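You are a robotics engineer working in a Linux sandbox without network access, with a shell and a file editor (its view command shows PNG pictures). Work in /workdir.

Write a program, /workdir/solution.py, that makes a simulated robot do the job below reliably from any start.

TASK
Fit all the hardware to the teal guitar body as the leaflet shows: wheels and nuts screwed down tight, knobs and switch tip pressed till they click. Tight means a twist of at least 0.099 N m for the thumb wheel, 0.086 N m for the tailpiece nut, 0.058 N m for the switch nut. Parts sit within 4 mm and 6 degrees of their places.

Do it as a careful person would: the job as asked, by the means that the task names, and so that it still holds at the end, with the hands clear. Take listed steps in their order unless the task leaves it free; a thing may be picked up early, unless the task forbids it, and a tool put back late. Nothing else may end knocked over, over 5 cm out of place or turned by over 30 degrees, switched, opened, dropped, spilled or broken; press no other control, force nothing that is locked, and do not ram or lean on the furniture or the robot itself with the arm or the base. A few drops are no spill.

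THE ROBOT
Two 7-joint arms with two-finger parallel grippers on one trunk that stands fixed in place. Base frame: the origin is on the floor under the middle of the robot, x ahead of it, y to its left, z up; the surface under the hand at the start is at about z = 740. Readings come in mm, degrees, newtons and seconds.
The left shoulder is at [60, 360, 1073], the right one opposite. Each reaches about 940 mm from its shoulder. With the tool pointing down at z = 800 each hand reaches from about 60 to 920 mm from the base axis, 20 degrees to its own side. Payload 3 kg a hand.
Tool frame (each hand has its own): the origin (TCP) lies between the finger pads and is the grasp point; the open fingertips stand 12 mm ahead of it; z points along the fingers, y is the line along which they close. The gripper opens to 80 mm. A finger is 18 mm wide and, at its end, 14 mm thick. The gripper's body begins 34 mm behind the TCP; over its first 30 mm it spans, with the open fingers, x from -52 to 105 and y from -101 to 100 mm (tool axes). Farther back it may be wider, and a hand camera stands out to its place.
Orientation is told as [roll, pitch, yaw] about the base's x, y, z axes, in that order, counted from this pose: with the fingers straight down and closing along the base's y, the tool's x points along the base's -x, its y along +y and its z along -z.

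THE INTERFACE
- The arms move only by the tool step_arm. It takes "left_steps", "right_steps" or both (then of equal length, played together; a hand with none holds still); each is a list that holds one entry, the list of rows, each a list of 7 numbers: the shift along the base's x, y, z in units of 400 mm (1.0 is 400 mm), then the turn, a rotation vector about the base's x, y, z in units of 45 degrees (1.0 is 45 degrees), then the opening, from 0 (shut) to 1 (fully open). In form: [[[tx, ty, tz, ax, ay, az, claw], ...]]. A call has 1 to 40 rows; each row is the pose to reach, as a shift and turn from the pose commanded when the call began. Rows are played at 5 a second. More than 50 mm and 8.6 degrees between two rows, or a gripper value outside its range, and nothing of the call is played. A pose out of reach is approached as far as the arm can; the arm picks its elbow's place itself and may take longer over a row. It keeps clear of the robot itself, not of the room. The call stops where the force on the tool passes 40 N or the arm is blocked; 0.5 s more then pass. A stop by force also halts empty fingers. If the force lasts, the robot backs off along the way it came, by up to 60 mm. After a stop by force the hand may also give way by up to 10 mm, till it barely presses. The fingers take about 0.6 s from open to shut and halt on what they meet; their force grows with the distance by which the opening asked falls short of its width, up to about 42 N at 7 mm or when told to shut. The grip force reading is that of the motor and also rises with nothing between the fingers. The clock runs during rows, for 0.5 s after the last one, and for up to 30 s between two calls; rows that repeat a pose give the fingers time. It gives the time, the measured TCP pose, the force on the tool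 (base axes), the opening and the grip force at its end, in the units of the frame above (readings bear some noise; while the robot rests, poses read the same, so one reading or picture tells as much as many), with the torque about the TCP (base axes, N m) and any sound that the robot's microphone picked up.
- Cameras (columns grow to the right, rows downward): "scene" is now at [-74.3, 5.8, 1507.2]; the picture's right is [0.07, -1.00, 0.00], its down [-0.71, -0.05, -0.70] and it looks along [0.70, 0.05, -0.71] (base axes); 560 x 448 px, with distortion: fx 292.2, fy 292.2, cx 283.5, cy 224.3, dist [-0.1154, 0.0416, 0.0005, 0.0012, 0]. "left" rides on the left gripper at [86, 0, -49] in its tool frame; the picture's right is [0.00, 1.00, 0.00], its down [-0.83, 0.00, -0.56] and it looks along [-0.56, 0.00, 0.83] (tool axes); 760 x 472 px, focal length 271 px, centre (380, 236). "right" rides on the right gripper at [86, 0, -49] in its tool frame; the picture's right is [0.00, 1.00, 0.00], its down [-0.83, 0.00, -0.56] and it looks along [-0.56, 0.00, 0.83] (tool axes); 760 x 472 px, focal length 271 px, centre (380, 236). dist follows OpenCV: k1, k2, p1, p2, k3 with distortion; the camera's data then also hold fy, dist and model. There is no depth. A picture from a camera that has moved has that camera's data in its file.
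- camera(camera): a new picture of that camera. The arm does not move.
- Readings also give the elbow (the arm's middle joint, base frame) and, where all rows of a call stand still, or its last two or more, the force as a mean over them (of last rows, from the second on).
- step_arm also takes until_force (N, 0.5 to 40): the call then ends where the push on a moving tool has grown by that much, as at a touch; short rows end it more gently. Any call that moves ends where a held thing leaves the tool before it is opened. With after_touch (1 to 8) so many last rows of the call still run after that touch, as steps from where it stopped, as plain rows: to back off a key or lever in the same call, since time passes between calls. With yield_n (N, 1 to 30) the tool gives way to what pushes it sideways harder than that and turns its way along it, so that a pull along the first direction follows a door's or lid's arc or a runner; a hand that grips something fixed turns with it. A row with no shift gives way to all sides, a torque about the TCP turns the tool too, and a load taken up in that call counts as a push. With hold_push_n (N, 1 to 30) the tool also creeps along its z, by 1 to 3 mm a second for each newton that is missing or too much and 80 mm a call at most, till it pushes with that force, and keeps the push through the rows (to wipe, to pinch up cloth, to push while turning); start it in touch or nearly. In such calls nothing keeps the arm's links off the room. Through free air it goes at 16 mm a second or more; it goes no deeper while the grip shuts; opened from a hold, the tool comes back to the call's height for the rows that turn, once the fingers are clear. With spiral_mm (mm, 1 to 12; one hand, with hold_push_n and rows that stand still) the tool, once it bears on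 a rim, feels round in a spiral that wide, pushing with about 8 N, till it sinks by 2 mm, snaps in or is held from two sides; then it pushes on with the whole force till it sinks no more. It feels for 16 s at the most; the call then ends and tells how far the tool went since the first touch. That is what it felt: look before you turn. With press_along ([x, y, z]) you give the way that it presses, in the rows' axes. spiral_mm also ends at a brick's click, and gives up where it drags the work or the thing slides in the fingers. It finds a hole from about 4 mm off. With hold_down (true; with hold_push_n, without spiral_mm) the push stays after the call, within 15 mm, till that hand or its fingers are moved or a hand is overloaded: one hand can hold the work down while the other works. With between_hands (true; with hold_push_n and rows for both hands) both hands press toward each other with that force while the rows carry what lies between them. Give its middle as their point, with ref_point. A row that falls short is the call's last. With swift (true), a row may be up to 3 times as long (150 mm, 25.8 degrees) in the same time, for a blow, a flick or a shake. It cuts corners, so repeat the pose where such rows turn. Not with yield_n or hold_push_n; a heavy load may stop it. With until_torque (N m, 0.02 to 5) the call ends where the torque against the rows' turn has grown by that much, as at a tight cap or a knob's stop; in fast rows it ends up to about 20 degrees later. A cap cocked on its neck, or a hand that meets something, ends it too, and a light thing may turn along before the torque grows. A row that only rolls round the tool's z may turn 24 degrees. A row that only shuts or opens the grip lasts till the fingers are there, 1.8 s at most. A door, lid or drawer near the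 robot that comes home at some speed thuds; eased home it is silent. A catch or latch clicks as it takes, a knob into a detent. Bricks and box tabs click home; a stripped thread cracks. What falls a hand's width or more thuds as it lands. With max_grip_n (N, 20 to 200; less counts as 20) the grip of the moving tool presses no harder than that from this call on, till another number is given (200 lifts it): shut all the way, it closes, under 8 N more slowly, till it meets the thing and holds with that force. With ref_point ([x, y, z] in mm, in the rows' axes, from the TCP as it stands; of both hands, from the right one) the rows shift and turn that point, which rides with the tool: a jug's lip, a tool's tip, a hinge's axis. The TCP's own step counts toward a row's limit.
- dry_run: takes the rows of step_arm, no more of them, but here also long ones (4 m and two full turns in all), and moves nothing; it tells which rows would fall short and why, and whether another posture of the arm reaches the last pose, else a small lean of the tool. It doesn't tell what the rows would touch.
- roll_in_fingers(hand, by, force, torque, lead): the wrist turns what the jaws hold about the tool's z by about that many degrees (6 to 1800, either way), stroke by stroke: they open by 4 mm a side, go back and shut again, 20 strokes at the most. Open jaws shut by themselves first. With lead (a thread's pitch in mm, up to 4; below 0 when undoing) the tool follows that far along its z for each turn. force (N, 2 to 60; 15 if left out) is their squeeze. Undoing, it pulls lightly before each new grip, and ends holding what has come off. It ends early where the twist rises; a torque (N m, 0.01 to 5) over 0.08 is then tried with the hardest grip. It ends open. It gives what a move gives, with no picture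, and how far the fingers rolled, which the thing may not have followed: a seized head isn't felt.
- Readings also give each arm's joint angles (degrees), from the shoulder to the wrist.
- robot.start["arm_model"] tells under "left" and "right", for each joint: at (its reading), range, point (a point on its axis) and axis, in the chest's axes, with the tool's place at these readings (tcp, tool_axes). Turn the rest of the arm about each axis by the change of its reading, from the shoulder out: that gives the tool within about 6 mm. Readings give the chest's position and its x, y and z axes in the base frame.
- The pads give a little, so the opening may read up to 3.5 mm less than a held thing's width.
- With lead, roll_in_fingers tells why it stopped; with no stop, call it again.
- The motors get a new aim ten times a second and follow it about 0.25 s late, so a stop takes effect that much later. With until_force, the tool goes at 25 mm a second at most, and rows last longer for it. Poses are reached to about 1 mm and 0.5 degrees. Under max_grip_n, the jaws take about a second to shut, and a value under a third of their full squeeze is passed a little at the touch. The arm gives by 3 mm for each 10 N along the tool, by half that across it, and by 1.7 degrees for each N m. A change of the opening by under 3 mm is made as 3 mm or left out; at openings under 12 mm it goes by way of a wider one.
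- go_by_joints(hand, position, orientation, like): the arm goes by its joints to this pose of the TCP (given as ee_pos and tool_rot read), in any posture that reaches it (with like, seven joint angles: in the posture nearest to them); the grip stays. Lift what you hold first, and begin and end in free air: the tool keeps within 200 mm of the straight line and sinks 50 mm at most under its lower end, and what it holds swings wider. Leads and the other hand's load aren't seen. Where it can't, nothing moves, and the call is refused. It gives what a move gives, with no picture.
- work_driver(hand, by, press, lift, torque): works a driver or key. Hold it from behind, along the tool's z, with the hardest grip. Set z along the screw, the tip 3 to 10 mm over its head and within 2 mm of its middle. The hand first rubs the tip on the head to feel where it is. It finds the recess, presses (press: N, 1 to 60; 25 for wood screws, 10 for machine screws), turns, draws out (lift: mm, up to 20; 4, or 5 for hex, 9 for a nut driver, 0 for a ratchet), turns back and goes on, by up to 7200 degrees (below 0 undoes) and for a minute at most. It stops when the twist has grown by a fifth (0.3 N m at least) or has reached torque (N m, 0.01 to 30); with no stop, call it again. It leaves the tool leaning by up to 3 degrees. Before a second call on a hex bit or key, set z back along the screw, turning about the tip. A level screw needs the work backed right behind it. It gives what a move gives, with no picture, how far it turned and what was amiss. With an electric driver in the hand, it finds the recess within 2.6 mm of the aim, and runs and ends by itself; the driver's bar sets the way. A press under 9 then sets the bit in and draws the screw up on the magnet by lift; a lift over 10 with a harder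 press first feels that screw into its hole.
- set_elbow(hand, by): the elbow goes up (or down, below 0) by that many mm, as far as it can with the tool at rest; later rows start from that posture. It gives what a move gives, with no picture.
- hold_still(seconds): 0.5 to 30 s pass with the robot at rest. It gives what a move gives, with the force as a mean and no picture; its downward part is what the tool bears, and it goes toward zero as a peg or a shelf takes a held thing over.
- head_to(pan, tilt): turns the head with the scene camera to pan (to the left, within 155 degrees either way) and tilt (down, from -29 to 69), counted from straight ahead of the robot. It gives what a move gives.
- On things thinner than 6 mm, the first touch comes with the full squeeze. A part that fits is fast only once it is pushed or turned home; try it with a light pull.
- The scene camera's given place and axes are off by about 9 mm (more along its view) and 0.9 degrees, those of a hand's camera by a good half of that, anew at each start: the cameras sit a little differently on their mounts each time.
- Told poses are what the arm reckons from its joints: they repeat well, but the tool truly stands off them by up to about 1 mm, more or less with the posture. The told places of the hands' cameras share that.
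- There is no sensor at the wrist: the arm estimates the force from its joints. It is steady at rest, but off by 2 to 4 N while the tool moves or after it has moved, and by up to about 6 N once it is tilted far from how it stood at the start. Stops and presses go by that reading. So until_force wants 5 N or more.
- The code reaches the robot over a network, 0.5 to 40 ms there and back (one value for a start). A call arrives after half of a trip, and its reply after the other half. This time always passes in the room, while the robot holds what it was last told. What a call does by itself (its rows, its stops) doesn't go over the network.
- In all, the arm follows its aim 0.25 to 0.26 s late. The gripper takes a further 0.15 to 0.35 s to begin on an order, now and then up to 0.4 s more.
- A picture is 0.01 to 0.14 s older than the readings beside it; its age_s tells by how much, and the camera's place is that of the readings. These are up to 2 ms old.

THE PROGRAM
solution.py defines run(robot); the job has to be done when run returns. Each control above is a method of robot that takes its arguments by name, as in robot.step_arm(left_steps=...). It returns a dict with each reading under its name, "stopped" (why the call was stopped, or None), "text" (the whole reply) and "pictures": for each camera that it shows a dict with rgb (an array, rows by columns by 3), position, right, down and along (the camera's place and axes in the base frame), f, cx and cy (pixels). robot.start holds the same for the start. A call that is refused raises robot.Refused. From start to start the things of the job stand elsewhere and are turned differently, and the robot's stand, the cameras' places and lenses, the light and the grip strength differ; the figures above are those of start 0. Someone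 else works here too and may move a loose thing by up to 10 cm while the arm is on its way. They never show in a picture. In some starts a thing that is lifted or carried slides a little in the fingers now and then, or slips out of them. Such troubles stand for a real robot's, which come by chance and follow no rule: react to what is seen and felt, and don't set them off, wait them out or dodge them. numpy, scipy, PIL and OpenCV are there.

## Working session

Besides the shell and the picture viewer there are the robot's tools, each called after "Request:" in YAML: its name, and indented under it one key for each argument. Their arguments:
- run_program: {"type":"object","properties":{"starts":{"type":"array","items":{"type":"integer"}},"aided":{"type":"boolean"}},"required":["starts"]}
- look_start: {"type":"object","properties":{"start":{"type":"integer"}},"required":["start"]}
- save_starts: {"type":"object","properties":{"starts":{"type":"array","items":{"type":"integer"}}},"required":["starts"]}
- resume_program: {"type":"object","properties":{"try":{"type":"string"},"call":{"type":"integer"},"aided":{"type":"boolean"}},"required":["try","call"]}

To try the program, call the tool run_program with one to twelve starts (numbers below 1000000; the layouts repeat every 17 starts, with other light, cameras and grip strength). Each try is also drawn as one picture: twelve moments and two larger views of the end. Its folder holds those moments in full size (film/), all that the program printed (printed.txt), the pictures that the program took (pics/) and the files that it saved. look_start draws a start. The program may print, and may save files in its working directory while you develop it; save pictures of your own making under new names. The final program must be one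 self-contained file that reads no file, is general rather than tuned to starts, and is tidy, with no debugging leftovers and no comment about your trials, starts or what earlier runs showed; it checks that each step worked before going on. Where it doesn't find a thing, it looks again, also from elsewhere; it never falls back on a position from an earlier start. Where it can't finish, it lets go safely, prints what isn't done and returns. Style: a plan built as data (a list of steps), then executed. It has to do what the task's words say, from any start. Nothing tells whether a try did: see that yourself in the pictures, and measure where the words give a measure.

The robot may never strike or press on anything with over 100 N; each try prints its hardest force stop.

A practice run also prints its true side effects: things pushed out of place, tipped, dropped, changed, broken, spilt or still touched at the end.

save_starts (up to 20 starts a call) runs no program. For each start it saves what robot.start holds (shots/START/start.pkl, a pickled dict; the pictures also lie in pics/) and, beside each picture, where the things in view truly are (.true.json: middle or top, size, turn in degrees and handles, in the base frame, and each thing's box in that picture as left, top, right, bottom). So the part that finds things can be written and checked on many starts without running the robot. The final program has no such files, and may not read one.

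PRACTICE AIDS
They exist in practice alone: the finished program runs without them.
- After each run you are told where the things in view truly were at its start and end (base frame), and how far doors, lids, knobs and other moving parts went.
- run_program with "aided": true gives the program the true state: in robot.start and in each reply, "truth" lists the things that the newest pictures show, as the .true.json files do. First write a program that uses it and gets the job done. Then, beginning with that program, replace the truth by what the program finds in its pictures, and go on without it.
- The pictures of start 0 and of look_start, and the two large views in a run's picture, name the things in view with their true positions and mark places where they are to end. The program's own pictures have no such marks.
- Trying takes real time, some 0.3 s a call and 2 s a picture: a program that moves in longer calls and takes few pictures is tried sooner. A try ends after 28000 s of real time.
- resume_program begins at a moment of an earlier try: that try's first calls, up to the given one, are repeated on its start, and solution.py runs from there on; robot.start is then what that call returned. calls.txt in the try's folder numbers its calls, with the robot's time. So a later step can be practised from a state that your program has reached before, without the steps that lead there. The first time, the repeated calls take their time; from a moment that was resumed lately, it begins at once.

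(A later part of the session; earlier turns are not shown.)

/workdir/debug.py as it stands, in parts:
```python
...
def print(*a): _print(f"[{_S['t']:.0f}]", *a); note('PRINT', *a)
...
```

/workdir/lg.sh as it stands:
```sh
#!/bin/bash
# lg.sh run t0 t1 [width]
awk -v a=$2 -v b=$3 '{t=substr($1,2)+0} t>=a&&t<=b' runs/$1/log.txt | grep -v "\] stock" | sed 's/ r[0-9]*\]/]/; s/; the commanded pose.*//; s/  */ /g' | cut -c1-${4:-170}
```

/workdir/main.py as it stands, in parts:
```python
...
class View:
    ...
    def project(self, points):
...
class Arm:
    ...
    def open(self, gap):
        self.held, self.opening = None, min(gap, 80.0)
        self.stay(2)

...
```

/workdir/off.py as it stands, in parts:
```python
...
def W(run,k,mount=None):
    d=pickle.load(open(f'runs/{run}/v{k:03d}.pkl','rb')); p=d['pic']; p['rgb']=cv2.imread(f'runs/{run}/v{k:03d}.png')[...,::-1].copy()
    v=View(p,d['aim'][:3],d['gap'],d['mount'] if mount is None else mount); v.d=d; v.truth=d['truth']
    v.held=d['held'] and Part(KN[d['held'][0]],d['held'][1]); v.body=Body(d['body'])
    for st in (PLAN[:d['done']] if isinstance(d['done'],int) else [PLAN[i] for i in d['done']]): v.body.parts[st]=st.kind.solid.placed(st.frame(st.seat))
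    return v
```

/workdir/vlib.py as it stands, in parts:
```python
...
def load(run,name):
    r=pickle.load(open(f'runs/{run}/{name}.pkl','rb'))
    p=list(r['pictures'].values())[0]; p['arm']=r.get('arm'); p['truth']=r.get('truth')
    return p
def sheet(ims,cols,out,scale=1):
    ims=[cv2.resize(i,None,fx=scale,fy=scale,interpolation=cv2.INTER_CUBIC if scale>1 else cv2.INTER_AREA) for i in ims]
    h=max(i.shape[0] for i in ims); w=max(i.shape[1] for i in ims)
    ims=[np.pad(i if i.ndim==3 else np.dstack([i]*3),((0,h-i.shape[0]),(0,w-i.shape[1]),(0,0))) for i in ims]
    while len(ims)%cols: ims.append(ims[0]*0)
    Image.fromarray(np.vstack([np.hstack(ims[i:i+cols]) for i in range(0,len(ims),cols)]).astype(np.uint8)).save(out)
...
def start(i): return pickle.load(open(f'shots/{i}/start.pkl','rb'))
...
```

```bash
cd /workdir && ./lg.sh 019_start10 640 800 200; grep -n "stopped" runs/019_start{5,8,11,16,2}/log.txt | cut -c1-220
```

```text
[645 #365] stroke 20 288.00 -0.03
[655 #370] stroke 20 288.00 0.05
[663 #375] stroke 34 12 0.14
[668 #378] stroke 34 12 0.17
[671 #383] look 34 right [600.4 95.3 836.7 157.1 -0.2]
[671 #383] track [559.5 -11.8 782.3] -89.89 0.91
[671 #383] in place tailpiece nut 0.70 [ 0.1 0.2 14.7]
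[671 #383] DONE tailpiece nut
[671 #383] way tailpiece nut [ 648.5 -286. 745.2] right Grip(turn=0, pitch=0, skew=0, along=0, room=7) None
[680 #388] look 35 right [ 648.3 -286. 794.9 0.3 0.1]
[680 #388] inspect tailpiece nut [ 648.4 -285.9 745.2] [-0.1 0.1 -0. ] [('thumb wheel', 0.0), ('tailpiece nut', 0.77), ('switch nut', 0.0), ('cream knob', 0.0), ('black knob', 0.22)]
[684 #390] took tailpiece nut [ 0.4 -0.2 0. 0.3 0.1] 20.90
[689 #395] look 36 right [518.9 94.7 837.4 -45.1 0. ]
[689 #395] hold 0.85 [-0.8 -0. -0. ] [ 0. 2.3 -0. ] 20.90
[689 #395] track [559.7 -11.9 782.3] -89.93 0.85
[693 #398] > step_arm stopped in row 3 (right hand): the force on the tool changed by as much as was asked
[693 #398] lowered False 22.00 [-0.2 0.1 -0.2 -0.1 -0.1] 1.40
[698 #399] > step_arm the right tool went since the first touch: [0.0, 0.0, -0.2] / stopped in row 10 (right hand): it sank and bears again, or is held from two sides
[698 #399] spiral 21.80 [-0.2 0.1 -0.4 0. -0.1] 0.80
[703 #405] look 37 right [518.3 95.6 836.1 -53.9 0.1]
[703 #405] track [559.7 -11.6 782.2] -89.99 0.85
[703 #405] in place tailpiece nut 0.67 [ 0.3 -0. 22.2]
[720 #411] stroke 20 288.00 0.04
[730 #416] stroke 20 288.00 -0.02
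[740 #421] stroke 20 288.00 0.01
[750 #426] stroke 20 288.00 -0.01
[760 #431] stroke 20 288.00 -0.06
[771 #436] stroke 20 288.00 0.07
[773 #437] > step_arm stopped in row 10 (right hand): the force on the tool passed its limit at 40 N (the readings are from after the stop)
[776 #438] > step_arm stopped in row 9 (right hand): the force on the tool passed its limit at 40 N (the readings are from after the stop)
[776 #438] PRINT tailpiece nut: the right hand was stopped on its way; looking again
[783 #444] look 38 right [565.7 -11.4 909.3 -0.1 10. ]
[783 #444] body anew [581.3 25.1 782.3] -68.47 0.89
[790 #448] look 39 right [504.1 109.3 836.4 43.7 0.1]
[790 #448] track [581.3 25.2 782.1] -68.54 0.90
[790 #448] in place tailpiece nut 0.62 [ 0.2 0.1 16.5]
[794 #452] look 40 right [504. 110. 836.1 -40.3 0.2]
[794 #452] track [581.1 25.1 782.3] -68.56 0.82
[794 #452] in place tailpiece nut 0.59 [ 0.4 -0.3 16.4]
runs/019_start5/log.txt:36:[169 #93 r575]    > step_arm stopped in row 4 (right hand): the force on the tool changed by as much as was asked; the commanded pose now lies on the row's line, as far along as the tool got
runs/019_start5/log.txt:38:[172 #94 r590]    > step_arm the right tool went since the first touch: [-0.6, 0.1, -18.7] / stopped in row 10 (right hand): it sank and bears again, or is held from two sides; the commanded po
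runs/019_start5/log.txt:66:[311 #176 r1015]    > step_arm stopped in row 11 (right hand): the force on the tool changed by as much as was asked; the commanded pose now lies on the row's line, as far along as the tool got
runs/019_start5/log.txt:94:[461 #261 r1472]    > step_arm stopped in row 10 (left hand): the force on the tool changed by as much as was asked; the commanded pose now lies on the row's line, as far along as the tool got
runs/019_start5/log.txt:108:[497 #285 r1577]    > step_arm the right tool went since the first touch: [0.0, 0.0, -0.2] / stopped in row 10 (right hand): it sank and bears again, or is held from two sides; the commanded p
runs/019_start5/log.txt:114:[526 #301 r1696]    > step_arm stopped in row 10 (right hand): the force on the tool passed its limit at 40 N (the readings are from after the stop); the commanded pose is now the measured one
runs/019_start5/log.txt:118:[556 #316 r1832]    > step_arm stopped in row 11 (right hand): the force on the tool passed its limit at 40 N (the readings are from after the stop); the commanded pose is now the measured one
runs/019_start5/log.txt:145:[695 #399 r2605]    > step_arm stopped in row 4 (right hand): the held thing left the tool; the commanded pose is now the measured one
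runs/019_start5/log.txt:169:[739 #438 r2755]    > step_arm stopped in row 3 (right hand): the force on the tool changed by as much as was asked; the commanded pose now lies on the row's line, as far along as the tool got
runs/019_start5/log.txt:171:[745 #439 r2814]    > step_arm the right tool went since the first touch: [0.0, -0.1, -0.1] / stopped in row 10 (right hand): it sank and bears again, or is held from two sides; the commanded 
runs/019_start5/log.txt:178:[780 #457 r3004]    > step_arm stopped in row 9 (right hand): the force on the tool passed its limit at 40 N (the readings are from after the stop); the commanded pose is now the measured one
runs/019_start5/log.txt:179:[782 #458 r3045]    > step_arm stopped in row 11 (right hand): the force on the tool passed its limit at 40 N (the readings are from after the stop); the commanded pose is now the measured one
runs/019_start5/log.txt:180:[782 #458 r3045] PRINT tailpiece nut: the right hand was stopped on its way; looking again
runs/019_start5/log.txt:193:[839 #488 r3285]    > step_arm stopped in row 8 (right hand): the force on the tool passed its limit at 40 N (the readings are from after the stop); the commanded pose is now the measured one
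runs/019_start5/log.txt:273:[1085 #653 r4237]    > step_arm stopped in row 3 (right hand): the force on the tool changed by as much as was asked; the commanded pose now lies on the row's line, as far along as the tool go
runs/019_start5/log.txt:275:[1090 #654 r4320]    > step_arm the right tool went since the first touch: [0.0, 0.0, -0.1] / stopped in row 10 (right hand): it sank and bears again, or is held from two sides; the commanded 
runs/019_start5/log.txt:334:[1398 #879 r6029]    > step_arm stopped in row 5 (right hand): the force on the tool changed by as much as was asked; the commanded pose now lies on the row's line, as far along as the tool go
runs/019_start5/log.txt:336:[1405 #880 r6096]    > step_arm the right tool went since the first touch: [-1.8, -1.9, -4.4] / stopped in row 10 (right hand): it sank and bears again, or is held from two sides; the commande
runs/019_start5/log.txt:341:[1417 #889 r6136]    > step_arm stopped in row 9 (right hand): the force on the tool changed by as much as was asked; the commanded pose now lies on the row's line, as far along as the tool go
runs/019_start5/log.txt:369:[1475 #932 r6334]    > step_arm stopped in row 14 (right hand): the force on the tool changed by as much as was asked; the commanded pose now lies on the row's line, as far along as the tool g
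runs/019_start5/log.txt:391:[1517 #966 r6461]    > step_arm stopped in row 13 (right hand): the force on the tool changed by as much as was asked; the commanded pose now lies on the row's line, as far along as the tool g
runs/019_start5/log.txt:415:[1561 #1002 r6616]    > step_arm stopped in row 14 (right hand): the force on the tool changed by as much as was asked; the commanded pose now lies on the row's line, as far along as the tool 
runs/019_start5/log.txt:439:[1603 #1038 r6827]    > step_arm stopped in row 14 (right hand): the force on the tool changed by as much as was asked; the commanded pose now lies on the row's line, as far along as the tool 
runs/019_start8/log.txt:36:[162 #93 r546]    > step_arm stopped in row 3 (right hand): the force on the tool changed by as much as was asked; the commanded pose now lies on the row's line, as far along as the tool got
runs/019_start8/log.txt:38:[166 #94 r567]    > step_arm the right tool went since the first touch: [-1.1, -0.4, -18.5] / stopped in row 10 (right hand): it sank and bears again, or is held from two sides; the commanded p
runs/019_start8/log.txt:65:[311 #178 r995]    > step_arm stopped in row 12 (right hand): the force on the tool changed by as much as was asked; the commanded pose now lies on the row's line, as far along as the tool got
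runs/019_start8/log.txt:166:[689 #425 r2076]    > step_arm the right tool went since the first touch: [0.2, -0.6, -2.7] / stopped in row 10 (right hand): it sank and bears again, or is held from two sides; the commanded 
runs/019_start8/log.txt:195:[830 #508 r2852]    > step_arm stopped in row 3 (right hand): the force on the tool changed by as much as was asked; the commanded pose now lies on the row's line, as far along as the tool got
runs/019_start8/log.txt:197:[835 #509 r2895]    > step_arm the right tool went since the first touch: [0.5, -0.9, -2.6] / stopped in row 10 (right hand): it sank and bears again, or is held from two sides; the commanded 
runs/019_start8/log.txt:223:[991 #590 r3721]    > step_arm stopped in row 9 (right hand): the force on the tool passed its limit at 40 N (the readings are from after the stop); the commanded pose is now the measured one
runs/019_start8/log.txt:272:[1172 #706 r4643]    > step_arm stopped in row 18 (left hand): the force on the tool changed by as much as was asked; the commanded pose now lies on the row's line, as far along as the tool go
runs/019_start8/log.txt:281:[1198 #727 r4710]    > step_arm stopped in row 18 (left hand): the force on the tool changed by as much as was asked; the commanded pose now lies on the row's line, as far along as the tool go
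runs/019_start8/log.txt:343:[1345 #845 r5128]    > step_arm stopped in row 4 (right hand): the force on the tool changed by as much as was asked; the commanded pose now lies on the row's line, as far along as the tool go
runs/019_start8/log.txt:382:[1529 #955 r6076]    > step_arm stopped in row 10 (right hand): the force on the tool changed by as much as was asked; the commanded pose now lies on the row's line, as far along as the tool g
runs/019_start8/log.txt:406:[1571 #990 r6230]    > step_arm stopped in row 14 (right hand): the force on the tool changed by as much as was asked; the commanded pose now lies on the row's line, as far along as the tool g
runs/019_start8/log.txt:428:[1620 #1025 r6368]    > step_arm stopped in row 14 (right hand): the force on the tool changed by as much as was asked; the commanded pose now lies on the row's line, as far along as the tool 
runs/019_start8/log.txt:452:[1686 #1068 r6550]    > step_arm stopped in row 14 (right hand): the force on the tool changed by as much as was asked; the commanded pose now lies on the row's line, as far along as the tool 
runs/019_start8/log.txt:471:[1715 #1094 r6685]    > step_arm stopped in row 5 (right hand): the force on the tool changed by as much as was asked; the commanded pose now lies on the row's line, as far along as the tool g
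runs/019_start8/log.txt:473:[1720 #1095 r6739]    > step_arm the right tool went since the first touch: [1.3, -1.7, -10.9] / stopped in row 10 (right hand): it sank and bears again, or is held from two sides; the command
runs/019_start8/log.txt:478:[1732 #1104 r6780]    > step_arm stopped in row 13 (right hand): the force on the tool changed by as much as was asked; the commanded pose now lies on the row's line, as far along as the tool 
runs/019_start11/log.txt:36:[178 #92 r571]    > step_arm stopped in row 12 (right hand): the force on the tool changed by as much as was asked; the commanded pose now lies on the row's line, as far along as the tool got
runs/019_start11/log.txt:64:[342 #180 r1030]    > step_arm stopped in row 11 (right hand): the force on the tool changed by as much as was asked; the commanded pose now lies on the row's line, as far along as the tool go
runs/019_start11/log.txt:234:[854 #565 r2437]    > step_arm the right tool went since the first touch: [0.1, 0.0, 0.0] / stopped in row 10 (right hand): it sank and bears again, or is held from two sides; the commanded p
runs/019_start11/log.txt:246:[950 #610 r2930]    > step_arm stopped in row 8 (left hand): the force on the tool passed its limit at 40 N (the readings are from after the stop); the commanded pose is now the measured one
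runs/019_start11/log.txt:262:[1034 #654 r3367]    > step_arm stopped in row 5 (left hand): the held thing left the tool; the commanded pose is now the measured one
runs/019_start11/log.txt:353:[1508 #1025 r5688]    > step_arm the right tool went since the first touch: [-0.4, -0.2, -0.1] / stopped in row 10 (right hand): it sank and bears again, or is held from two sides; the comman
runs/019_start11/log.txt:376:[1638 #1096 r6272]    > step_arm stopped in row 9 (left hand): the force on the tool changed by as much as was asked; the commanded pose now lies on the row's line, as far along as the tool g
runs/019_start11/log.txt:400:[1693 #1136 r6395]    > step_arm stopped in row 10 (left hand): the force on the tool changed by as much as was asked; the commanded pose now lies on the row's line, as far along as the tool 
runs/019_start11/log.txt:461:[1829 #1243 r6816]    > step_arm stopped in row 3 (right hand): the force on the tool changed by as much as was asked; the commanded pose now lies on the row's line, as far along as the tool 
runs/019_start11/log.txt:488:[1972 #1322 r7658]    > step_arm stopped in row 5 (right hand): the force on the tool changed by as much as was asked; the commanded pose now lies on the row's line, as far along as the tool 
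runs/019_start11/log.txt:490:[1977 #1323 r7713]    > step_arm the right tool went since the first touch: [0.0, 0.0, -1.6] / stopped in row 10 (right hand): it sank and bears again, or is held from two sides; the commande
runs/019_start11/log.txt:495:[1989 #1332 r7755]    > step_arm stopped in row 10 (right hand): the force on the tool changed by as much as was asked; the commanded pose now lies on the row's line, as far along as the tool
runs/019_start11/log.txt:524:[2033 #1372 r7958]    > step_arm stopped in row 14 (right hand): the force on the tool changed by as much as was asked; the commanded pose now lies on the row's line, as far along as the tool
runs/019_start11/log.txt:550:[2083 #1411 r8157]    > step_arm stopped in row 13 (right hand): the force on the tool changed by as much as was asked; the commanded pose now lies on the row's line, as far along as the tool
runs/019_start11/log.txt:577:[2132 #1451 r8351]    > step_arm stopped in row 14 (right hand): the force on the tool changed by as much as was asked; the commanded pose now lies on the row's line, as far along as the tool
runs/019_start11/log.txt:601:[2162 #1482 r8504]    > step_arm stopped in row 5 (right hand): the force on the tool changed by as much as was asked; the commanded pose now lies on the row's line, as far along as the tool 
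runs/019_start11/log.txt:603:[2169 #1483 r8588]    > step_arm the right tool went since the first touch: [-0.1, -1.0, 0.2] / stopped in row 10 (right hand): it sank and bears again, or is held from two sides; the command
runs/019_start11/log.txt:608:[2182 #1492 r8630]    > step_arm stopped in row 14 (right hand): the force on the tool changed by as much as was asked; the commanded pose now lies on the row's line, as far along as the tool
runs/019_start16/log.txt:36:[170 #94 r549]    > step_arm stopped in row 3 (right hand): the force on the tool changed by as much as was asked; the commanded pose now lies on the row's line, as far along as the tool got
runs/019_start16/log.txt:38:[173 #95 r560]    > step_arm the right tool went since the first touch: [-0.5, -1.3, -18.7] / stopped in row 10 (right hand): it sank and bears again, or is held from two sides; the commanded 
runs/019_start16/log.txt:66:[322 #181 r1009]    > step_arm stopped in row 11 (right hand): the force on the tool changed by as much as was asked; the commanded pose now lies on the row's line, as far along as the tool go
runs/019_start16/log.txt:102:[510 #288 r1535]    > step_arm stopped in row 10 (left hand): the force on the tool changed by as much as was asked; the commanded pose now lies on the row's line, as far along as the tool go
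runs/019_start16/log.txt:122:[567 #327 r1692]    > step_arm the right tool went since the first touch: [0.9, -1.2, -2.8] / stopped in row 10 (right hand): it sank and bears again, or is held from two sides; the commanded
runs/019_start16/log.txt:149:[700 #403 r2308]    > step_arm the right tool went since the first touch: [0.9, -1.0, -2.7] / stopped in row 10 (right hand): it sank and bears again, or is held from two sides; the commanded
runs/019_start16/log.txt:156:[733 #421 r2547]    > step_arm stopped in row 10 (right hand): the force on the tool passed its limit at 40 N (the readings are from after the stop); the commanded pose is now the measured on
runs/019_start16/log.txt:157:[735 #422 r2568]    > step_arm stopped in row 7 (right hand): the force on the tool passed its limit at 40 N (the readings are from after the stop); the commanded pose is now the measured one
runs/019_start16/log.txt:158:[735 #422 r2568] PRINT tailpiece nut: the right hand was stopped on its way; looking again
runs/019_start16/log.txt:170:[781 #447 r2779]    > step_arm stopped in row 8 (right hand): the force on the tool passed its limit at 40 N (the readings are from after the stop); the commanded pose is now the measured one
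runs/019_start16/log.txt:176:[840 #475 r3154]    > step_arm stopped in row 6 (right hand): the held thing left the tool; the commanded pose is now the measured one
runs/019_start16/log.txt:190:[886 #502 r3332]    > step_arm stopped in row 9 (right hand): the force on the tool passed its limit at 40 N (the readings are from after the stop); the commanded pose is now the measured one
runs/019_start16/log.txt:283:[1180 #698 r4633]    > step_arm stopped in row 4 (right hand): the force on the tool changed by as much as was asked; the commanded pose now lies on the row's line, as far along as the tool g
runs/019_start16/log.txt:285:[1186 #699 r4697]    > step_arm the right tool went since the first touch: [-0.4, 0.0, -3.3] / stopped in row 10 (right hand): it sank and bears again, or is held from two sides; the commande
runs/019_start16/log.txt:344:[1456 #892 r5931]    > step_arm stopped in row 5 (right hand): the force on the tool changed by as much as was asked; the commanded pose now lies on the row's line, as far along as the tool g
runs/019_start16/log.txt:346:[1463 #893 r5999]    > step_arm the right tool went since the first touch: [0.0, -1.5, -5.3] / stopped in row 10 (right hand): it sank and bears again, or is held from two sides; the commande
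runs/019_start16/log.txt:351:[1475 #902 r6036]    > step_arm stopped in row 10 (right hand): the force on the tool changed by as much as was asked; the commanded pose now lies on the row's line, as far along as the tool 
runs/019_start16/log.txt:375:[1514 #937 r6179]    > step_arm stopped in row 14 (right hand): the force on the tool changed by as much as was asked; the commanded pose now lies on the row's line, as far along as the tool 
runs/019_start16/log.txt:398:[1552 #972 r6306]    > step_arm stopped in row 13 (right hand): the force on the tool changed by as much as was asked; the commanded pose now lies on the row's line, as far along as the tool 
runs/019_start16/log.txt:422:[1597 #1008 r6450]    > step_arm stopped in row 13 (right hand): the force on the tool changed by as much as was asked; the commanded pose now lies on the row's line, as far along as the tool
runs/019_start16/log.txt:440:[1626 #1033 r6542]    > step_arm stopped in row 5 (right hand): the force on the tool changed by as much as was asked; the commanded pose now lies on the row's line, as far along as the tool 
runs/019_start16/log.txt:442:[1629 #1034 r6589]    > step_arm the right tool went since the first touch: [1.4, -1.2, -10.8] / stopped in row 10 (right hand): it sank and bears again, or is held from two sides; the comman
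runs/019_start16/log.txt:447:[1641 #1043 r6632]    > step_arm stopped in row 13 (right hand): the force on the tool changed by as much as was asked; the commanded pose now lies on the row's line, as far along as the tool
runs/019_start2/log.txt:36:[166 #93 r571]    > step_arm stopped in row 4 (right hand): the force on the tool changed by as much as was asked; the commanded pose now lies on the row's line, as far along as the tool got
runs/019_start2/log.txt:38:[170 #94 r586]    > step_arm the right tool went since the first touch: [-0.2, -0.7, -18.6] / stopped in row 10 (right hand): it sank and bears again, or is held from two sides; the commanded p
runs/019_start2/log.txt:65:[306 #173 r999]    > step_arm stopped in row 11 (right hand): the force on the tool changed by as much as was asked; the commanded pose now lies on the row's line, as far along as the tool got
runs/019_start2/log.txt:112:[528 #301 r1650]    > step_arm the right tool went since the first touch: [-1.8, -1.8, -2.6] / stopped in row 10 (right hand): it sank and bears again, or is held from two sides; the commanded
runs/019_start2/log.txt:138:[651 #375 r2245]    > step_arm stopped in row 3 (right hand): the force on the tool changed by as much as was asked; the commanded pose now lies on the row's line, as far along as the tool got
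runs/019_start2/log.txt:140:[657 #376 r2304]    > step_arm the right tool went since the first touch: [0.0, -0.1, -0.1] / stopped in row 10 (right hand): it sank and bears again, or is held from two sides; the commanded 
runs/019_start2/log.txt:294:[1187 #724 r4600]    > step_arm stopped in row 3 (right hand): the force on the tool changed by as much as was asked; the commanded pose now lies on the row's line, as far along as the tool go
runs/019_start2/log.txt:296:[1192 #725 r4665]    > step_arm the right tool went since the first touch: [-0.1, 0.0, -0.1] / stopped in row 10 (right hand): it sank and bears again, or is held from two sides; the commanded
runs/019_start2/log.txt:330:[1357 #823 r5511]    > step_arm stopped in row 4 (right hand): the force on the tool changed by as much as was asked; the commanded pose now lies on the row's line, as far along as the tool go
runs/019_start2/log.txt:332:[1362 #824 r5573]    > step_arm the right tool went since the first touch: [0.0, -0.1, -2.8] / stopped in row 10 (right hand): it sank and bears again, or is held from two sides; the commanded
runs/019_start2/log.txt:337:[1374 #833 r5621]    > step_arm stopped in row 9 (right hand): the force on the tool changed by as much as was asked; the commanded pose now lies on the row's line, as far along as the tool go
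runs/019_start2/log.txt:362:[1417 #869 r5801]    > step_arm stopped in row 13 (right hand): the force on the tool changed by as much as was asked; the commanded pose now lies on the row's line, as far along as the tool g
runs/019_start2/log.txt:388:[1467 #908 r5990]    > step_arm stopped in row 13 (right hand): the force on the tool changed by as much as was asked; the commanded pose now lies on the row's line, as far along as the tool g
runs/019_start2/log.txt:411:[1514 #944 r6158]    > step_arm stopped in row 14 (right hand): the force on the tool changed by as much as was asked; the commanded pose now lies on the row's line, as far along as the tool g
runs/019_start2/log.txt:430:[1543 #970 r6268]    > step_arm stopped in row 5 (right hand): the force on the tool changed by as much as was asked; the commanded pose now lies on the row's line, as far along as the tool go
runs/019_start2/log.txt:432:[1546 #971 r6298]    > step_arm the right tool went since the first touch: [0.8, -1.4, -10.8] / stopped in row 10 (right hand): it sank and bears again, or is held from two sides; the commande
runs/019_start2/log.txt:437:[1559 #980 r6332]    > step_arm stopped in row 13 (right hand): the force on the tool changed by as much as was asked; the commanded pose now lies on the row's line, as far along as the tool g
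```

```bash
cd /workdir && python3 -c "
import pickle
d=pickle.load(open('shots/0/start.pkl','rb'))
import pprint
pprint.pprint(d['arm_model'],width=200)
print(d['text'])
"
```

```text
{'left': {'at': [3.87, 1.52, 3.42, 114.6, -0.11, 63.97, 7.41],
          'axis': [[0.0, 0.0, -1.0], [0.0675, 0.9977, 0.0], [-0.0264, 0.0018, -0.9997], [0.1269, 0.9919, -0.0016], [-0.8906, 0.1146, 0.4402], [0.1277, 0.9918, 0.0002], [0.0014, -0.0004, 1.0]],
          'point': [[60.0, 360.0, 0.0], [60.0, 360.0, 0.0], [68.3, 359.4, 315.9], [150.2, 349.0, 313.7], [528.2, 300.5, 218.8], [528.2, 300.5, 218.8], [615.3, 289.3, 111.6]],
          'range': [[-164.0, 164.0], [-99.0, 99.0], [-164.0, 164.0], [6.0, 174.0], [-164.0, 164.0], [-33.0, 179.0], [-209.0, 119.0]],
          'slides': [False, False, False, False, False, False, False],
          'tcp': [615.1, 289.3, 11.6],
          'tool_axes': [[-1.0, -0.0013, 0.0014], [-0.0013, 1.0, 0.0004], [-0.0014, 0.0004, -1.0]]},
 'right': {'at': [5.41, -15.54, 4.25, 139.81, 1.41, 55.61, 8.71],
           'axis': [[0.0, 0.0, 1.0], [-0.0944, 0.9955, 0.0], [-0.2667, -0.0253, 0.9635], [-0.1652, 0.9861, -0.0198], [0.8165, 0.1254, -0.5636], [-0.1515, 0.9885, 0.0005], [0.0013, 0.0007, -1.0]],
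           'point': [[60.0, -360.0, 0.0], [60.0, -360.0, 0.0], [-24.3, -368.0, 304.5], [54.1, -354.4, 326.5], [413.2, -297.2, 178.2], [413.2, -297.2, 178.2], [500.4, -283.8, 71.3]],
           'range': [[-164.0, 164.0], [-99.0, 99.0], [-164.0, 164.0], [6.0, 174.0], [-164.0, 164.0], [-33.0, 179.0], [-209.0, 119.0]],
           'slides': [False, False, False, False, False, False, False],
           'tcp': [500.5, -283.8, -28.7],
           'tool_axes': [[-1.0, -0.0001, -0.0013], [-0.0001, 1.0, 0.0007], [0.0013, 0.0007, -1.0]]}}
t: 0.0
left_ee_pos: [615.1, 289.5, 1084.5]
left_tool_rot: [0.0, 0.1, 0.1]
left_ft_force: [0.0, 0.0, 0.0]
left_ft_torque: [0.0, 0.0, 0.0]
left_finger_gap: 80.0
left_finger_force: 0.1
left_joint angles: [3.9, 1.5, 3.4, 114.6, -0.1, 64.0, 7.4]
left_elbow: [150.0, 349.1, 1387.0]
right_ee_pos: [500.7, -283.6, 1044.1]
right_tool_rot: [0.0, -0.1, 0.0]
right_ft_force: [0.0, 0.0, 0.0]
right_ft_torque: [0.0, 0.0, 0.0]
right_finger_gap: 80.0
right_finger_force: 0.0
right_joint angles: [5.4, -15.5, 4.2, 139.8, 1.4, 55.6, 8.7]
right_elbow: [53.9, -354.1, 1399.1]
chest position: [-0.0, -0.0, 1073.1]
chest axes: [[1.0, 0.0004, 0.0], [-0.0004, 1.0, 0.0], [0.0, 0.0, 1.0]]
head pan, tilt: [3.7, 45.5]
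```

```bash
cd /workdir && cat runs/019_start13/printed.txt; ./lg.sh 019_start13 280 700 170
```

```text
[328] thumb wheel: the thumb wheel has left the fingers; looking again
[781] thumb wheel: the thumb wheel does not come tight; looking again
[1182] thumb wheel: the thumb wheel does not come tight; looking again
[1583] thumb wheel: the thumb wheel does not come tight; looking again
[1875] thumb wheel: the thumb wheel does not come tight; looking again
[2276] thumb wheel: the thumb wheel does not come tight; looking again
[2286] Stopping: the thumb wheel could not be fitted.
[2290] Not done: thumb wheel, bridge, tailpiece nut, tailpiece nut, black pickup, gold pickup, pickup ring, pickup ring, switch ring, switch nut, switch tip, cream knob, cream knob, black knob, black knob
[280 #149] stroke 34 12 0.09
[284 #152] stroke 34 12 0.24
[289 #155] stroke 34 12 0.20
[292 #160] look 17 right [485.8 -8.4 836.4 156.7 0. ]
[292 #160] track [450.1 -64.1 782.3] -88.57 0.91
[292 #160] in place thumb wheel 0.65 [-0.1 -0.2 2.6]
[292 #160] DONE thumb wheel
[292 #160] way thumb wheel [ 361.1 -493.2 744. ] right Grip(turn=330, pitch=0, skew=0, along=0, room=7) None
[302 #165] look 18 right [ 361.3 -493.1 794.8 -30. 0. ]
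[302 #165] inspect thumb wheel [ 360.8 -493.2 744. ] [-0.4 0. -0. ] [('thumb wheel', 0.0), ('tailpiece nut', 0.0), ('switch nut', 0.02), ('cream knob', 0.0), ('black knob
[305 #170] look 19 right [ 327.5 -443.2 916.9 0.1 10. ]
[308 #174] look 20 right [ 398.1 -543.5 889.8 0.1 25.1]
[308 #174] way thumb wheel [ 291.4 -466.6 743.9] right Grip(turn=330, pitch=10, skew=0, along=0, room=7) None
[319 #179] look 21 right [ 298.5 -469.6 796.8 -29.9 10.1]
[319 #179] inspect thumb wheel [ 291.4 -466.4 743.9] [ 0. 0.1 -0. ] [('thumb wheel', 0.76), ('tailpiece nut', 0.0), ('switch nut', 0.0), ('cream knob', 0.0), ('black knob
[323 #181] took thumb wheel [-0.3 -0.4 0. 0. -0.1] 20.60
[328 #184] > step_arm stopped in row 9 (right hand): the held thing left the tool
[328 #184] PRINT thumb wheel: the thumb wheel has left the fingers; looking again
[331 #188] look 22 right [455.8 -64.1 908.8 0.2 9.9]
[331 #188] body anew [449.9 -64.7 782.3] -88.58 0.91
[338 #192] look 23 right [411.4 -11.1 836.3 29.6 0.1]
[338 #192] track [450.2 -64.4 782.2] -88.54 0.87
[338 #192] in place thumb wheel 0.30 [0.1 0.1 2.2]
[340 #196] look 24 right [412.1 -10. 836. 65.7 0.2]
[340 #196] track [450.2 -64.2 782.2] -88.54 0.92
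[340 #196] in place thumb wheel 0.33 [-0. -0. 2.6]
[344 #200] look 25 right [411.1 -10.4 836.2 137.9 -0.2]
[344 #200] track [450.2 -64.1 782.1] -88.54 0.90
[344 #200] in place thumb wheel 0.33 [-0.2 -0.2 7.9]
[349 #204] look 26 right [ 518.5 -411.5 917.3 0.3 9.9]
[351 #208] look 27 right [ 589.5 -510.4 888.7 -0.1 25.2]
[351 #208] way thumb wheel [ 494.8 -459. 743.9] right Grip(turn=345, pitch=0, skew=0, along=0, room=7) None
[362 #213] look 28 right [ 494.7 -458.8 795.1 -14.9 -0.1]
[362 #213] inspect thumb wheel [ 494.9 -459. 743.9] [ 0.1 0. -0. ] [('thumb wheel', 0.82), ('tailpiece nut', 0.0), ('switch nut', 0.0), ('cream knob', 0.0), ('black knob'
[366 #215] took thumb wheel [ 0.2 0.5 -0.5 0.1 0.4] 20.60
[372 #220] look 29 right [412.2 -9.1 836.2 61.4 0.4]
[372 #220] hold 0.74 [-0.1 -0. 1.3] [ 0. 1.9 -0. ] 20.30
[372 #220] track [450.2 -64.1 782.3] -88.52 0.90
[378 #223] lowered True 7.46 [-0.4 0.5 0.1 -0.1 -0.1] -2.30
[382 #229] look 30 right [411.7 -9.1 836.4 42.1 -0.2]
[382 #229] track [450.1 -64.2 782.3] -88.53 0.89
[382 #229] in place thumb wheel 0.64 [-0.4 -0.1 2.4]
[393 #234] stroke 20 108.00 0.02
[400 #239] stroke 20 108.00 0.00
[407 #244] stroke 20 108.00 0.00
[414 #249] stroke 20 108.00 0.01
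[421 #254] stroke 20 108.00 0.02
[428 #259] stroke 20 108.00 0.00
[435 #264] stroke 20 108.00 0.02
[442 #269] stroke 20 108.00 0.00
[449 #274] stroke 20 108.00 0.03
[456 #279] stroke 20 108.00 0.01
[463 #284] stroke 20 108.00 0.01
[470 #289] stroke 20 108.00 -0.01
[476 #294] stroke 20 108.00 -0.04
[484 #299] stroke 20 108.00 -0.02
[491 #304] stroke 20 108.00 0.00
[498 #309] stroke 20 108.00 -0.01
[504 #314] stroke 20 108.00 0.00
[511 #319] stroke 20 108.00 -0.06
[518 #324] stroke 20 108.00 0.00
[526 #329] stroke 20 108.00 0.00
[532 #334] stroke 20 108.00 0.01
[539 #339] stroke 20 108.00 -0.07
[546 #344] stroke 34 12 -0.01
[550 #347] stroke 34 12 0.02
[555 #350] stroke 34 12 -0.07
[560 #353] stroke 34 12 -0.02
[564 #356] stroke 34 12 0.01
[569 #359] stroke 34 12 0.00
[575 #364] stroke 20 108.00 -0.03
[582 #369] stroke 20 108.00 0.00
[589 #374] stroke 20 108.00 0.01
[596 #379] stroke 20 108.00 0.01
[603 #384] stroke 20 108.00 -0.01
[610 #389] stroke 20 108.00 0.01
[618 #394] stroke 20 108.00 0.03
[624 #399] stroke 200 12 -0.08
[629 #402] stroke 200 12 0.00
[633 #405] stroke 200 12 -0.01
[638 #408] stroke 200 12 -0.01
[643 #411] stroke 200 12 0.00
[647 #414] stroke 200 12 -0.01
[654 #419] stroke 20 108.00 0.02
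[661 #424] stroke 20 108.00 -0.06
[668 #429] stroke 20 108.00 0.01
[675 #434] stroke 20 108.00 0.04
[682 #439] stroke 20 108.00 0.01
[689 #444] stroke 20 108.00 -0.01
[696 #449] stroke 20 108.00 0.01
```

```bash
cd /workdir && python3 -c "
from off import *
for k in (21,26,28,29,30,31):
    v=W('019_start13',k)
    print(k,[t for t in v.truth if 'wheel' in t['name']])
"; grep "stock" runs/019_start13/log.txt | sed -n 4,6p | cut -c1-1200; cat vlib.py | grep -n "def " 
```

```text
21 [{'name': 'thumb wheel', 'centre': [486.0, -8.0, 789.0], 'size': [22.0, 22.0, 8.0], 'yaw': 133.0, 'tilt': 0, 'foot_top_z': [785.0, 793.0]}, {'name': 'thumb wheel', 'centre': [292.0, -467.0, 744.0], 'size': [22.0, 22.0, 8.0], 'yaw': 70.0, 'tilt': 0, 'foot_top_z': [740.0, 748.0]}]
26 [{'name': 'thumb wheel', 'centre': [486.0, -8.0, 789.0], 'size': [22.0, 22.0, 8.0], 'yaw': 133.0, 'tilt': 0, 'foot_top_z': [785.0, 793.0]}, {'name': 'thumb wheel', 'centre': [495.0, -459.0, 744.0], 'size': [22.0, 22.0, 8.0], 'yaw': 33.0, 'tilt': 180, 'foot_top_z': [740.0, 748.0]}]
28 [{'name': 'thumb wheel', 'centre': [486.0, -8.0, 789.0], 'size': [22.0, 22.0, 8.0], 'yaw': 133.0, 'tilt': 0, 'foot_top_z': [785.0, 793.0]}, {'name': 'thumb wheel', 'centre': [495.0, -459.0, 744.0], 'size': [22.0, 22.0, 8.0], 'yaw': 33.0, 'tilt': 180, 'foot_top_z': [740.0, 748.0]}]
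29 [{'name': 'thumb wheel', 'centre': [486.0, -8.0, 789.0], 'size': [22.0, 22.0, 8.0], 'yaw': 133.0, 'tilt': 0, 'foot_top_z': [785.0, 793.0]}, {'name': 'thumb wheel', 'centre': [412.0, -9.0, 826.0], 'size': [22.0, 22.0, 8.0], 'yaw': 107.0, 'tilt': 180, 'foot_top_z': [822.0, 830.0]}]
30 [{'name': 'thumb wheel', 'centre': [486.0, -8.0, 789.0], 'size': [22.0, 22.0, 8.0], 'yaw': 133.0, 'tilt': 0, 'foot_top_z': [785.0, 793.0]}, {'name': 'thumb wheel', 'centre': [411.0, -10.0, 789.0], 'size': [22.0, 22.0, 8.0], 'yaw': 107.0, 'tilt': 180, 'foot_top_z': [785.0, 793.0]}]
31 [{'name': 'thumb wheel', 'centre': [486.0, -8.0, 789.0], 'size': [22.0, 22.0, 8.0], 'yaw': 133.0, 'tilt': 0, 'foot_top_z': [785.0, 793.0]}, {'name': 'thumb wheel', 'centre': [412.0, -10.0, 789.0], 'size': [22.0, 22.0, 8.0], 'yaw': -155.0, 'tilt': 180, 'foot_top_z': [785.0, 793.0]}]
[331 #188 r1059] stock [('bridge', 632.0, 331.0, 745.0, 0.95), ('pickup ring', 426.0, 195.0, 744.0, 0.93), ('switch tip', 399.0, -436.0, 746.0, 0.93), ('pickup ring', 316.0, 197.0, 744.0, 0.93), ('black pickup', 384.0, 285.0, 755.0, 0.9), ('tailpiece nut', 526.0, -359.0, 745.0, 0.88), ('switch nut', 657.0, -498.0, 744.0, 0.87), ('switch ring', 352.0, -345.0, 759.0, 0.86), ('cream knob', 293.0, -368.0, 748.0, 0.85), ('cream knob', 552.0, -425.0, 748.0, 0.85), ('gold pickup', 384.0, 362.0, 755.0, 0.84), ('black knob', 710.0, -460.0, 748.0, 0.84), ('tailpiece nut', 332.0, -433.0, 745.0, 0.82), ('black knob', 452.0, -340.0, 748.0, 0.73), ('switch tip', 422.0, -54.0, 788.0, 0.58), ('bridge', 672.0, -568.0, 745.0, 0.56), ('bridge', 618.0, -569.0, 745.0, 0.56), ('gold pickup', 792.0, -598.0, 755.0, 0.51), ('bridge', 840.0, 286.0, 745.0, 0.51), ('bridge', 446.0, 29.0, 787.0, 0.5), ('bridge', 840.0, 490.0, 745.0, 0.49), ('black pickup', 831.0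, -324.0, 755.0, 0.47), ('gold pickup', 483.0, -584.0, 755.0, 0.47), ('bridge', 840.0, 191.0, 745.0, 0.47), ('bridge', 472.0, -111.0, 787.0, 0.47), ('tailpiece', 328.0, -567.0, 746.0, 0.47), ('bridge', 474.0, -170.0, 787.0, 0.43), ('switch nut', 841.0, 
[351 #208 r1110] stock [('bridge', 632.0, 331.0, 745.0, 0.95), ('pickup ring', 426.0, 195.0, 744.0, 0.93), ('switch tip', 399.0, -436.0, 746.0, 0.93), ('pickup ring', 316.0, 197.0, 744.0, 0.93), ('black pickup', 384.0, 285.0, 755.0, 0.9), ('switch ring', 352.0, -345.0, 759.0, 0.86), ('cream knob', 293.0, -368.0, 748.0, 0.85), ('cream knob', 552.0, -425.0, 748.0, 0.85), ('switch nut', 657.0, -498.0, 744.0, 0.85), ('tailpiece nut', 527.0, -359.0, 745.0, 0.85), ('gold pickup', 384.0, 362.0, 755.0, 0.84), ('black knob', 710.0, -460.0, 748.0, 0.84), ('tailpiece nut', 332.0, -433.0, 745.0, 0.82), ('thumb wheel', 495.0, -459.0, 744.0, 0.78), ('black knob', 452.0, -340.0, 748.0, 0.73), ('bridge', 412.0, -566.0, 745.0, 0.64), ('switch tip', 422.0, -54.0, 788.0, 0.58), ('bridge', 465.0, -566.0, 745.0, 0.54), ('bridge', 567.0, -566.0, 745.0, 0.51), ('gold pickup', 792.0, -598.0, 755.0, 0.51), ('bridge', 840.0, 286.0, 745.0, 0.51), ('bridge', 446.0, 29.0, 787.0, 0.5), ('bridge', 840.0, 490.0, 745.0, 0.49), ('black pickup', 831.0, -324.0, 755.0, 0.47), ('bridge', 840.0, 191.0, 745.0, 0.47), ('bridge', 472.0, -111.0, 787.0, 0.47), ('tailpiece', 328.0, -567.0, 746.0, 0.47), ('bridge', 474.0, -170
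[786 #514 r2443] stock [('bridge', 632.0, 331.0, 745.0, 0.95), ('pickup ring', 426.0, 195.0, 744.0, 0.93), ('switch tip', 399.0, -436.0, 746.0, 0.93), ('pickup ring', 316.0, 197.0, 744.0, 0.93), ('black pickup', 384.0, 285.0, 755.0, 0.9), ('switch ring', 352.0, -345.0, 759.0, 0.86), ('cream knob', 293.0, -368.0, 748.0, 0.85), ('cream knob', 552.0, -425.0, 748.0, 0.85), ('switch nut', 657.0, -498.0, 744.0, 0.85), ('tailpiece nut', 527.0, -359.0, 745.0, 0.85), ('gold pickup', 384.0, 362.0, 755.0, 0.84), ('black knob', 710.0, -460.0, 748.0, 0.84), ('tailpiece nut', 332.0, -433.0, 745.0, 0.82), ('black knob', 452.0, -340.0, 748.0, 0.73), ('bridge', 412.0, -566.0, 745.0, 0.64), ('bridge', 465.0, -566.0, 745.0, 0.54), ('switch tip', 424.0, -162.0, 788.0, 0.52), ('bridge', 567.0, -566.0, 745.0, 0.51), ('gold pickup', 792.0, -598.0, 755.0, 0.51), ('bridge', 840.0, 286.0, 745.0, 0.51), ('bridge', 455.0, 29.0, 787.0, 0.5), ('switch tip', 422.0, -53.0, 788.0, 0.5), ('switch tip', 470.0, -146.0, 788.0, 0.49), ('bridge', 840.0, 490.0, 745.0, 0.49), ('black pickup', 831.0, -324.0, 755.0, 0.47), ('bridge', 840.0, 191.0, 745.0, 0.47), ('switch nut', 474.0, -18.0, 786.0, 0.47), ('tailpiece', 328.0,
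3:def load(run,name):
7:def sheet(ims,cols,out,scale=1):
13:def proj(p,X):
21:def ray(p,u,v):
25:def hit(p,u,v,z):
27:def ortho(p,x0,x1,y0,y1,z,res):
31:def start(i): return pickle.load(open(f'shots/{i}/start.pkl','rb'))
33:def surv(i,name):
```

```bash
cd /workdir && for d in runs/01[6789]_*; do grep -H "left the fingers" $d/printed.txt | cut -c6-100; done; python3 -c "
from off import *
import glob
for d in sorted(glob.glob('runs/01[6789]_*')):
    seen=set()
    for f in sorted(glob.glob(d+'/v*.pkl')):
        T=pickle.load(open(f,'rb'))['truth'] or []
        for t in T:
            if t.get('tilt',0)>8 and t['name'] not in ('switch tip',) and 'leaflet' not in t['name'] and 'sheet' not in t['name']:
                key=(t['name'],t['tilt']//10,int(t['centre'][2])//10)
                if key not in seen: seen.add(key); print(d[5:],f[-8:-4],t['name'],t['centre'],t['tilt'])
"
```

```text
016_start4/printed.txt:[157] tailpiece: the tailpiece has left the fingers; looking again
019_start10/printed.txt:[939] gold pickup: the gold pickup has left the fingers; looking again
019_start10/printed.txt:[1620] black knob: the black knob has left the fingers; looking again
019_start13/printed.txt:[328] thumb wheel: the thumb wheel has left the fingers; looking again
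019_start5/printed.txt:[695] tailpiece nut: the tailpiece nut has left the fingers; looking aga
016_start6 v012 tailpiece [479.0, 49.0, 831.0] 20
019_start10 v032 tailpiece nut [599.0, 96.0, 830.0] 10
019_start10 v086 black knob [612.0, -262.0, 748.0] 180
019_start10 v093 black knob [432.0, 131.0, 834.0] 180
019_start10 v094 black knob [431.0, 130.0, 836.0] 176
019_start11 v011 white plug [753.0, 687.0, 747.0] 90
019_start12 v012 tailpiece [579.0, 109.0, 830.0] 10
019_start13 v022 thumb wheel [495.0, -459.0, 744.0] 180
019_start13 v029 thumb wheel [412.0, -9.0, 826.0] 180
019_start13 v030 thumb wheel [411.0, -10.0, 789.0] 180
019_start8 v071 gold pickup [423.0, -100.0, 841.0] 20
```

```bash
cd /workdir && python3 -c "
from off import *
ims=[]
for k in (21,28,29,30,17):
    v=W('019_start13',k)
    t=[t for t in v.truth if 'wheel' in t['name']][-1 if k!=17 else 0]
    u,w=v.project(np.array(t['centre'],float)).astype(int)
    ims.append(cv2.resize(v.picture['rgb'][w-45:w+45,u-45:u+45],None,fx=4,fy=4,interpolation=cv2.INTER_CUBIC))
vlib.sheet(ims,5,'v/a.png')
"
```

```text
(no output)
```

View /workdir/v/a.png

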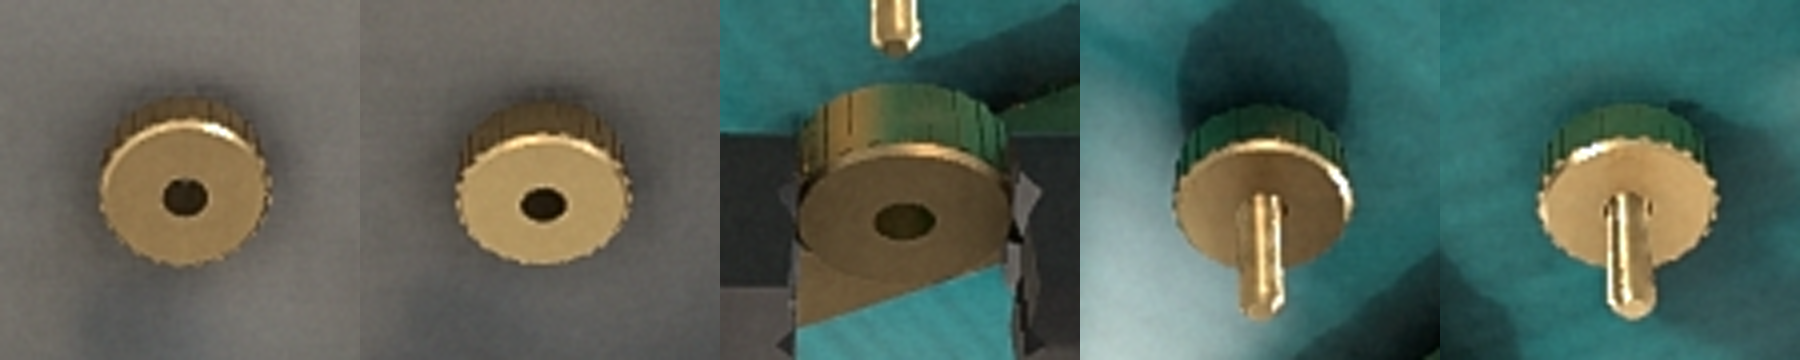

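```bash
cd /workdir && grep -H "left the tool" runs/01[6789]_*/log.txt | cut -c6-110; ./lg.sh 019_start11 1020 1060 160;  ./lg.sh 019_start16 830 850 160; cat runs/019_start11/printed.txt runs/019_start16/printed.txt
```

```text
016_start4/log.txt:[157 #83]    > step_arm stopped in row 4 (left hand): the held thing left the tool; th
019_start10/log.txt:[939 #537 r3641]    > step_arm stopped in row 6 (left hand): the held thing left the 
019_start10/log.txt:[1620 #1053 r6784]    > step_arm heard: thud / stopped in row 8 (right hand): the hel
019_start11/log.txt:[1034 #654 r3367]    > step_arm stopped in row 5 (left hand): the held thing left the
019_start13/log.txt:[328 #184 r1047]    > step_arm stopped in row 9 (right hand): the held thing left the
019_start16/log.txt:[840 #475 r3154]    > step_arm stopped in row 6 (right hand): the held thing left the
019_start5/log.txt:[695 #399 r2605]    > step_arm stopped in row 4 (right hand): the held thing left the 
[1025 #650] stroke 20 288.00 0.08
[1034 #654] > step_arm stopped in row 5 (left hand): the held thing left the tool
[1035 #655] stroke 20 288.00 -0.08
[1040 #658] PRINT tailpiece nut: the fingers did not get hold of the tailpiece nut; looking again
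[1044 #663] look 91 left [695.5 86.2 910.5 -0.2 10. ]
[1044 #663] body anew [676.8 63.1 782. ] -94.52 0.79
[1052 #667] look 92 left [ 726.3 166.3 835.8 -109.3 0. ]
[1052 #667] track [675.6 63.2 782.7] -94.23 0.88
[1052 #667] in place tailpiece nut 0.68 [-0.5 -0.3 14.8]
[1054 #671] look 93 left [ 724.7 167.1 836.1 -109.2 0. ]
[1054 #671] track [675.7 63.3 782.7] -94.18 0.89
[1054 #671] in place tailpiece nut 0.67 [-0.2 -0.2 14.6]
[833 #471] stroke 20 288.00 0.01
[840 #475] > step_arm stopped in row 6 (right hand): the held thing left the tool
[842 #476] stroke 20 288.00 0.00
[843 #477] PRINT tailpiece nut: the fingers did not get hold of the tailpiece nut; looking again
[848 #482] look 41 right [527. -67.1 909.8 0.2 10. ]
[848 #482] body anew [530. -80.1 782.2] -82.80 0.87
[573] bridge: the bridge could not be picked up; looking again
[700] bridge: the bridge could not be picked up; looking again
[957] tailpiece nut: the fingers did not get hold of the tailpiece nut; looking again
[1040] tailpiece nut: the fingers did not get hold of the tailpiece nut; looking again
[1638] black pickup: the fingers met something beside the black pickup; looking again
[2196] All the hardware is fitted.
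[735] tailpiece nut: the right hand was stopped on its way; looking again
[843] tailpiece nut: the fingers did not get hold of the tailpiece nut; looking again
[892] tailpiece nut: the fingers did not get hold of the tailpiece nut; looking again
[1652] All the hardware is fitted.
```

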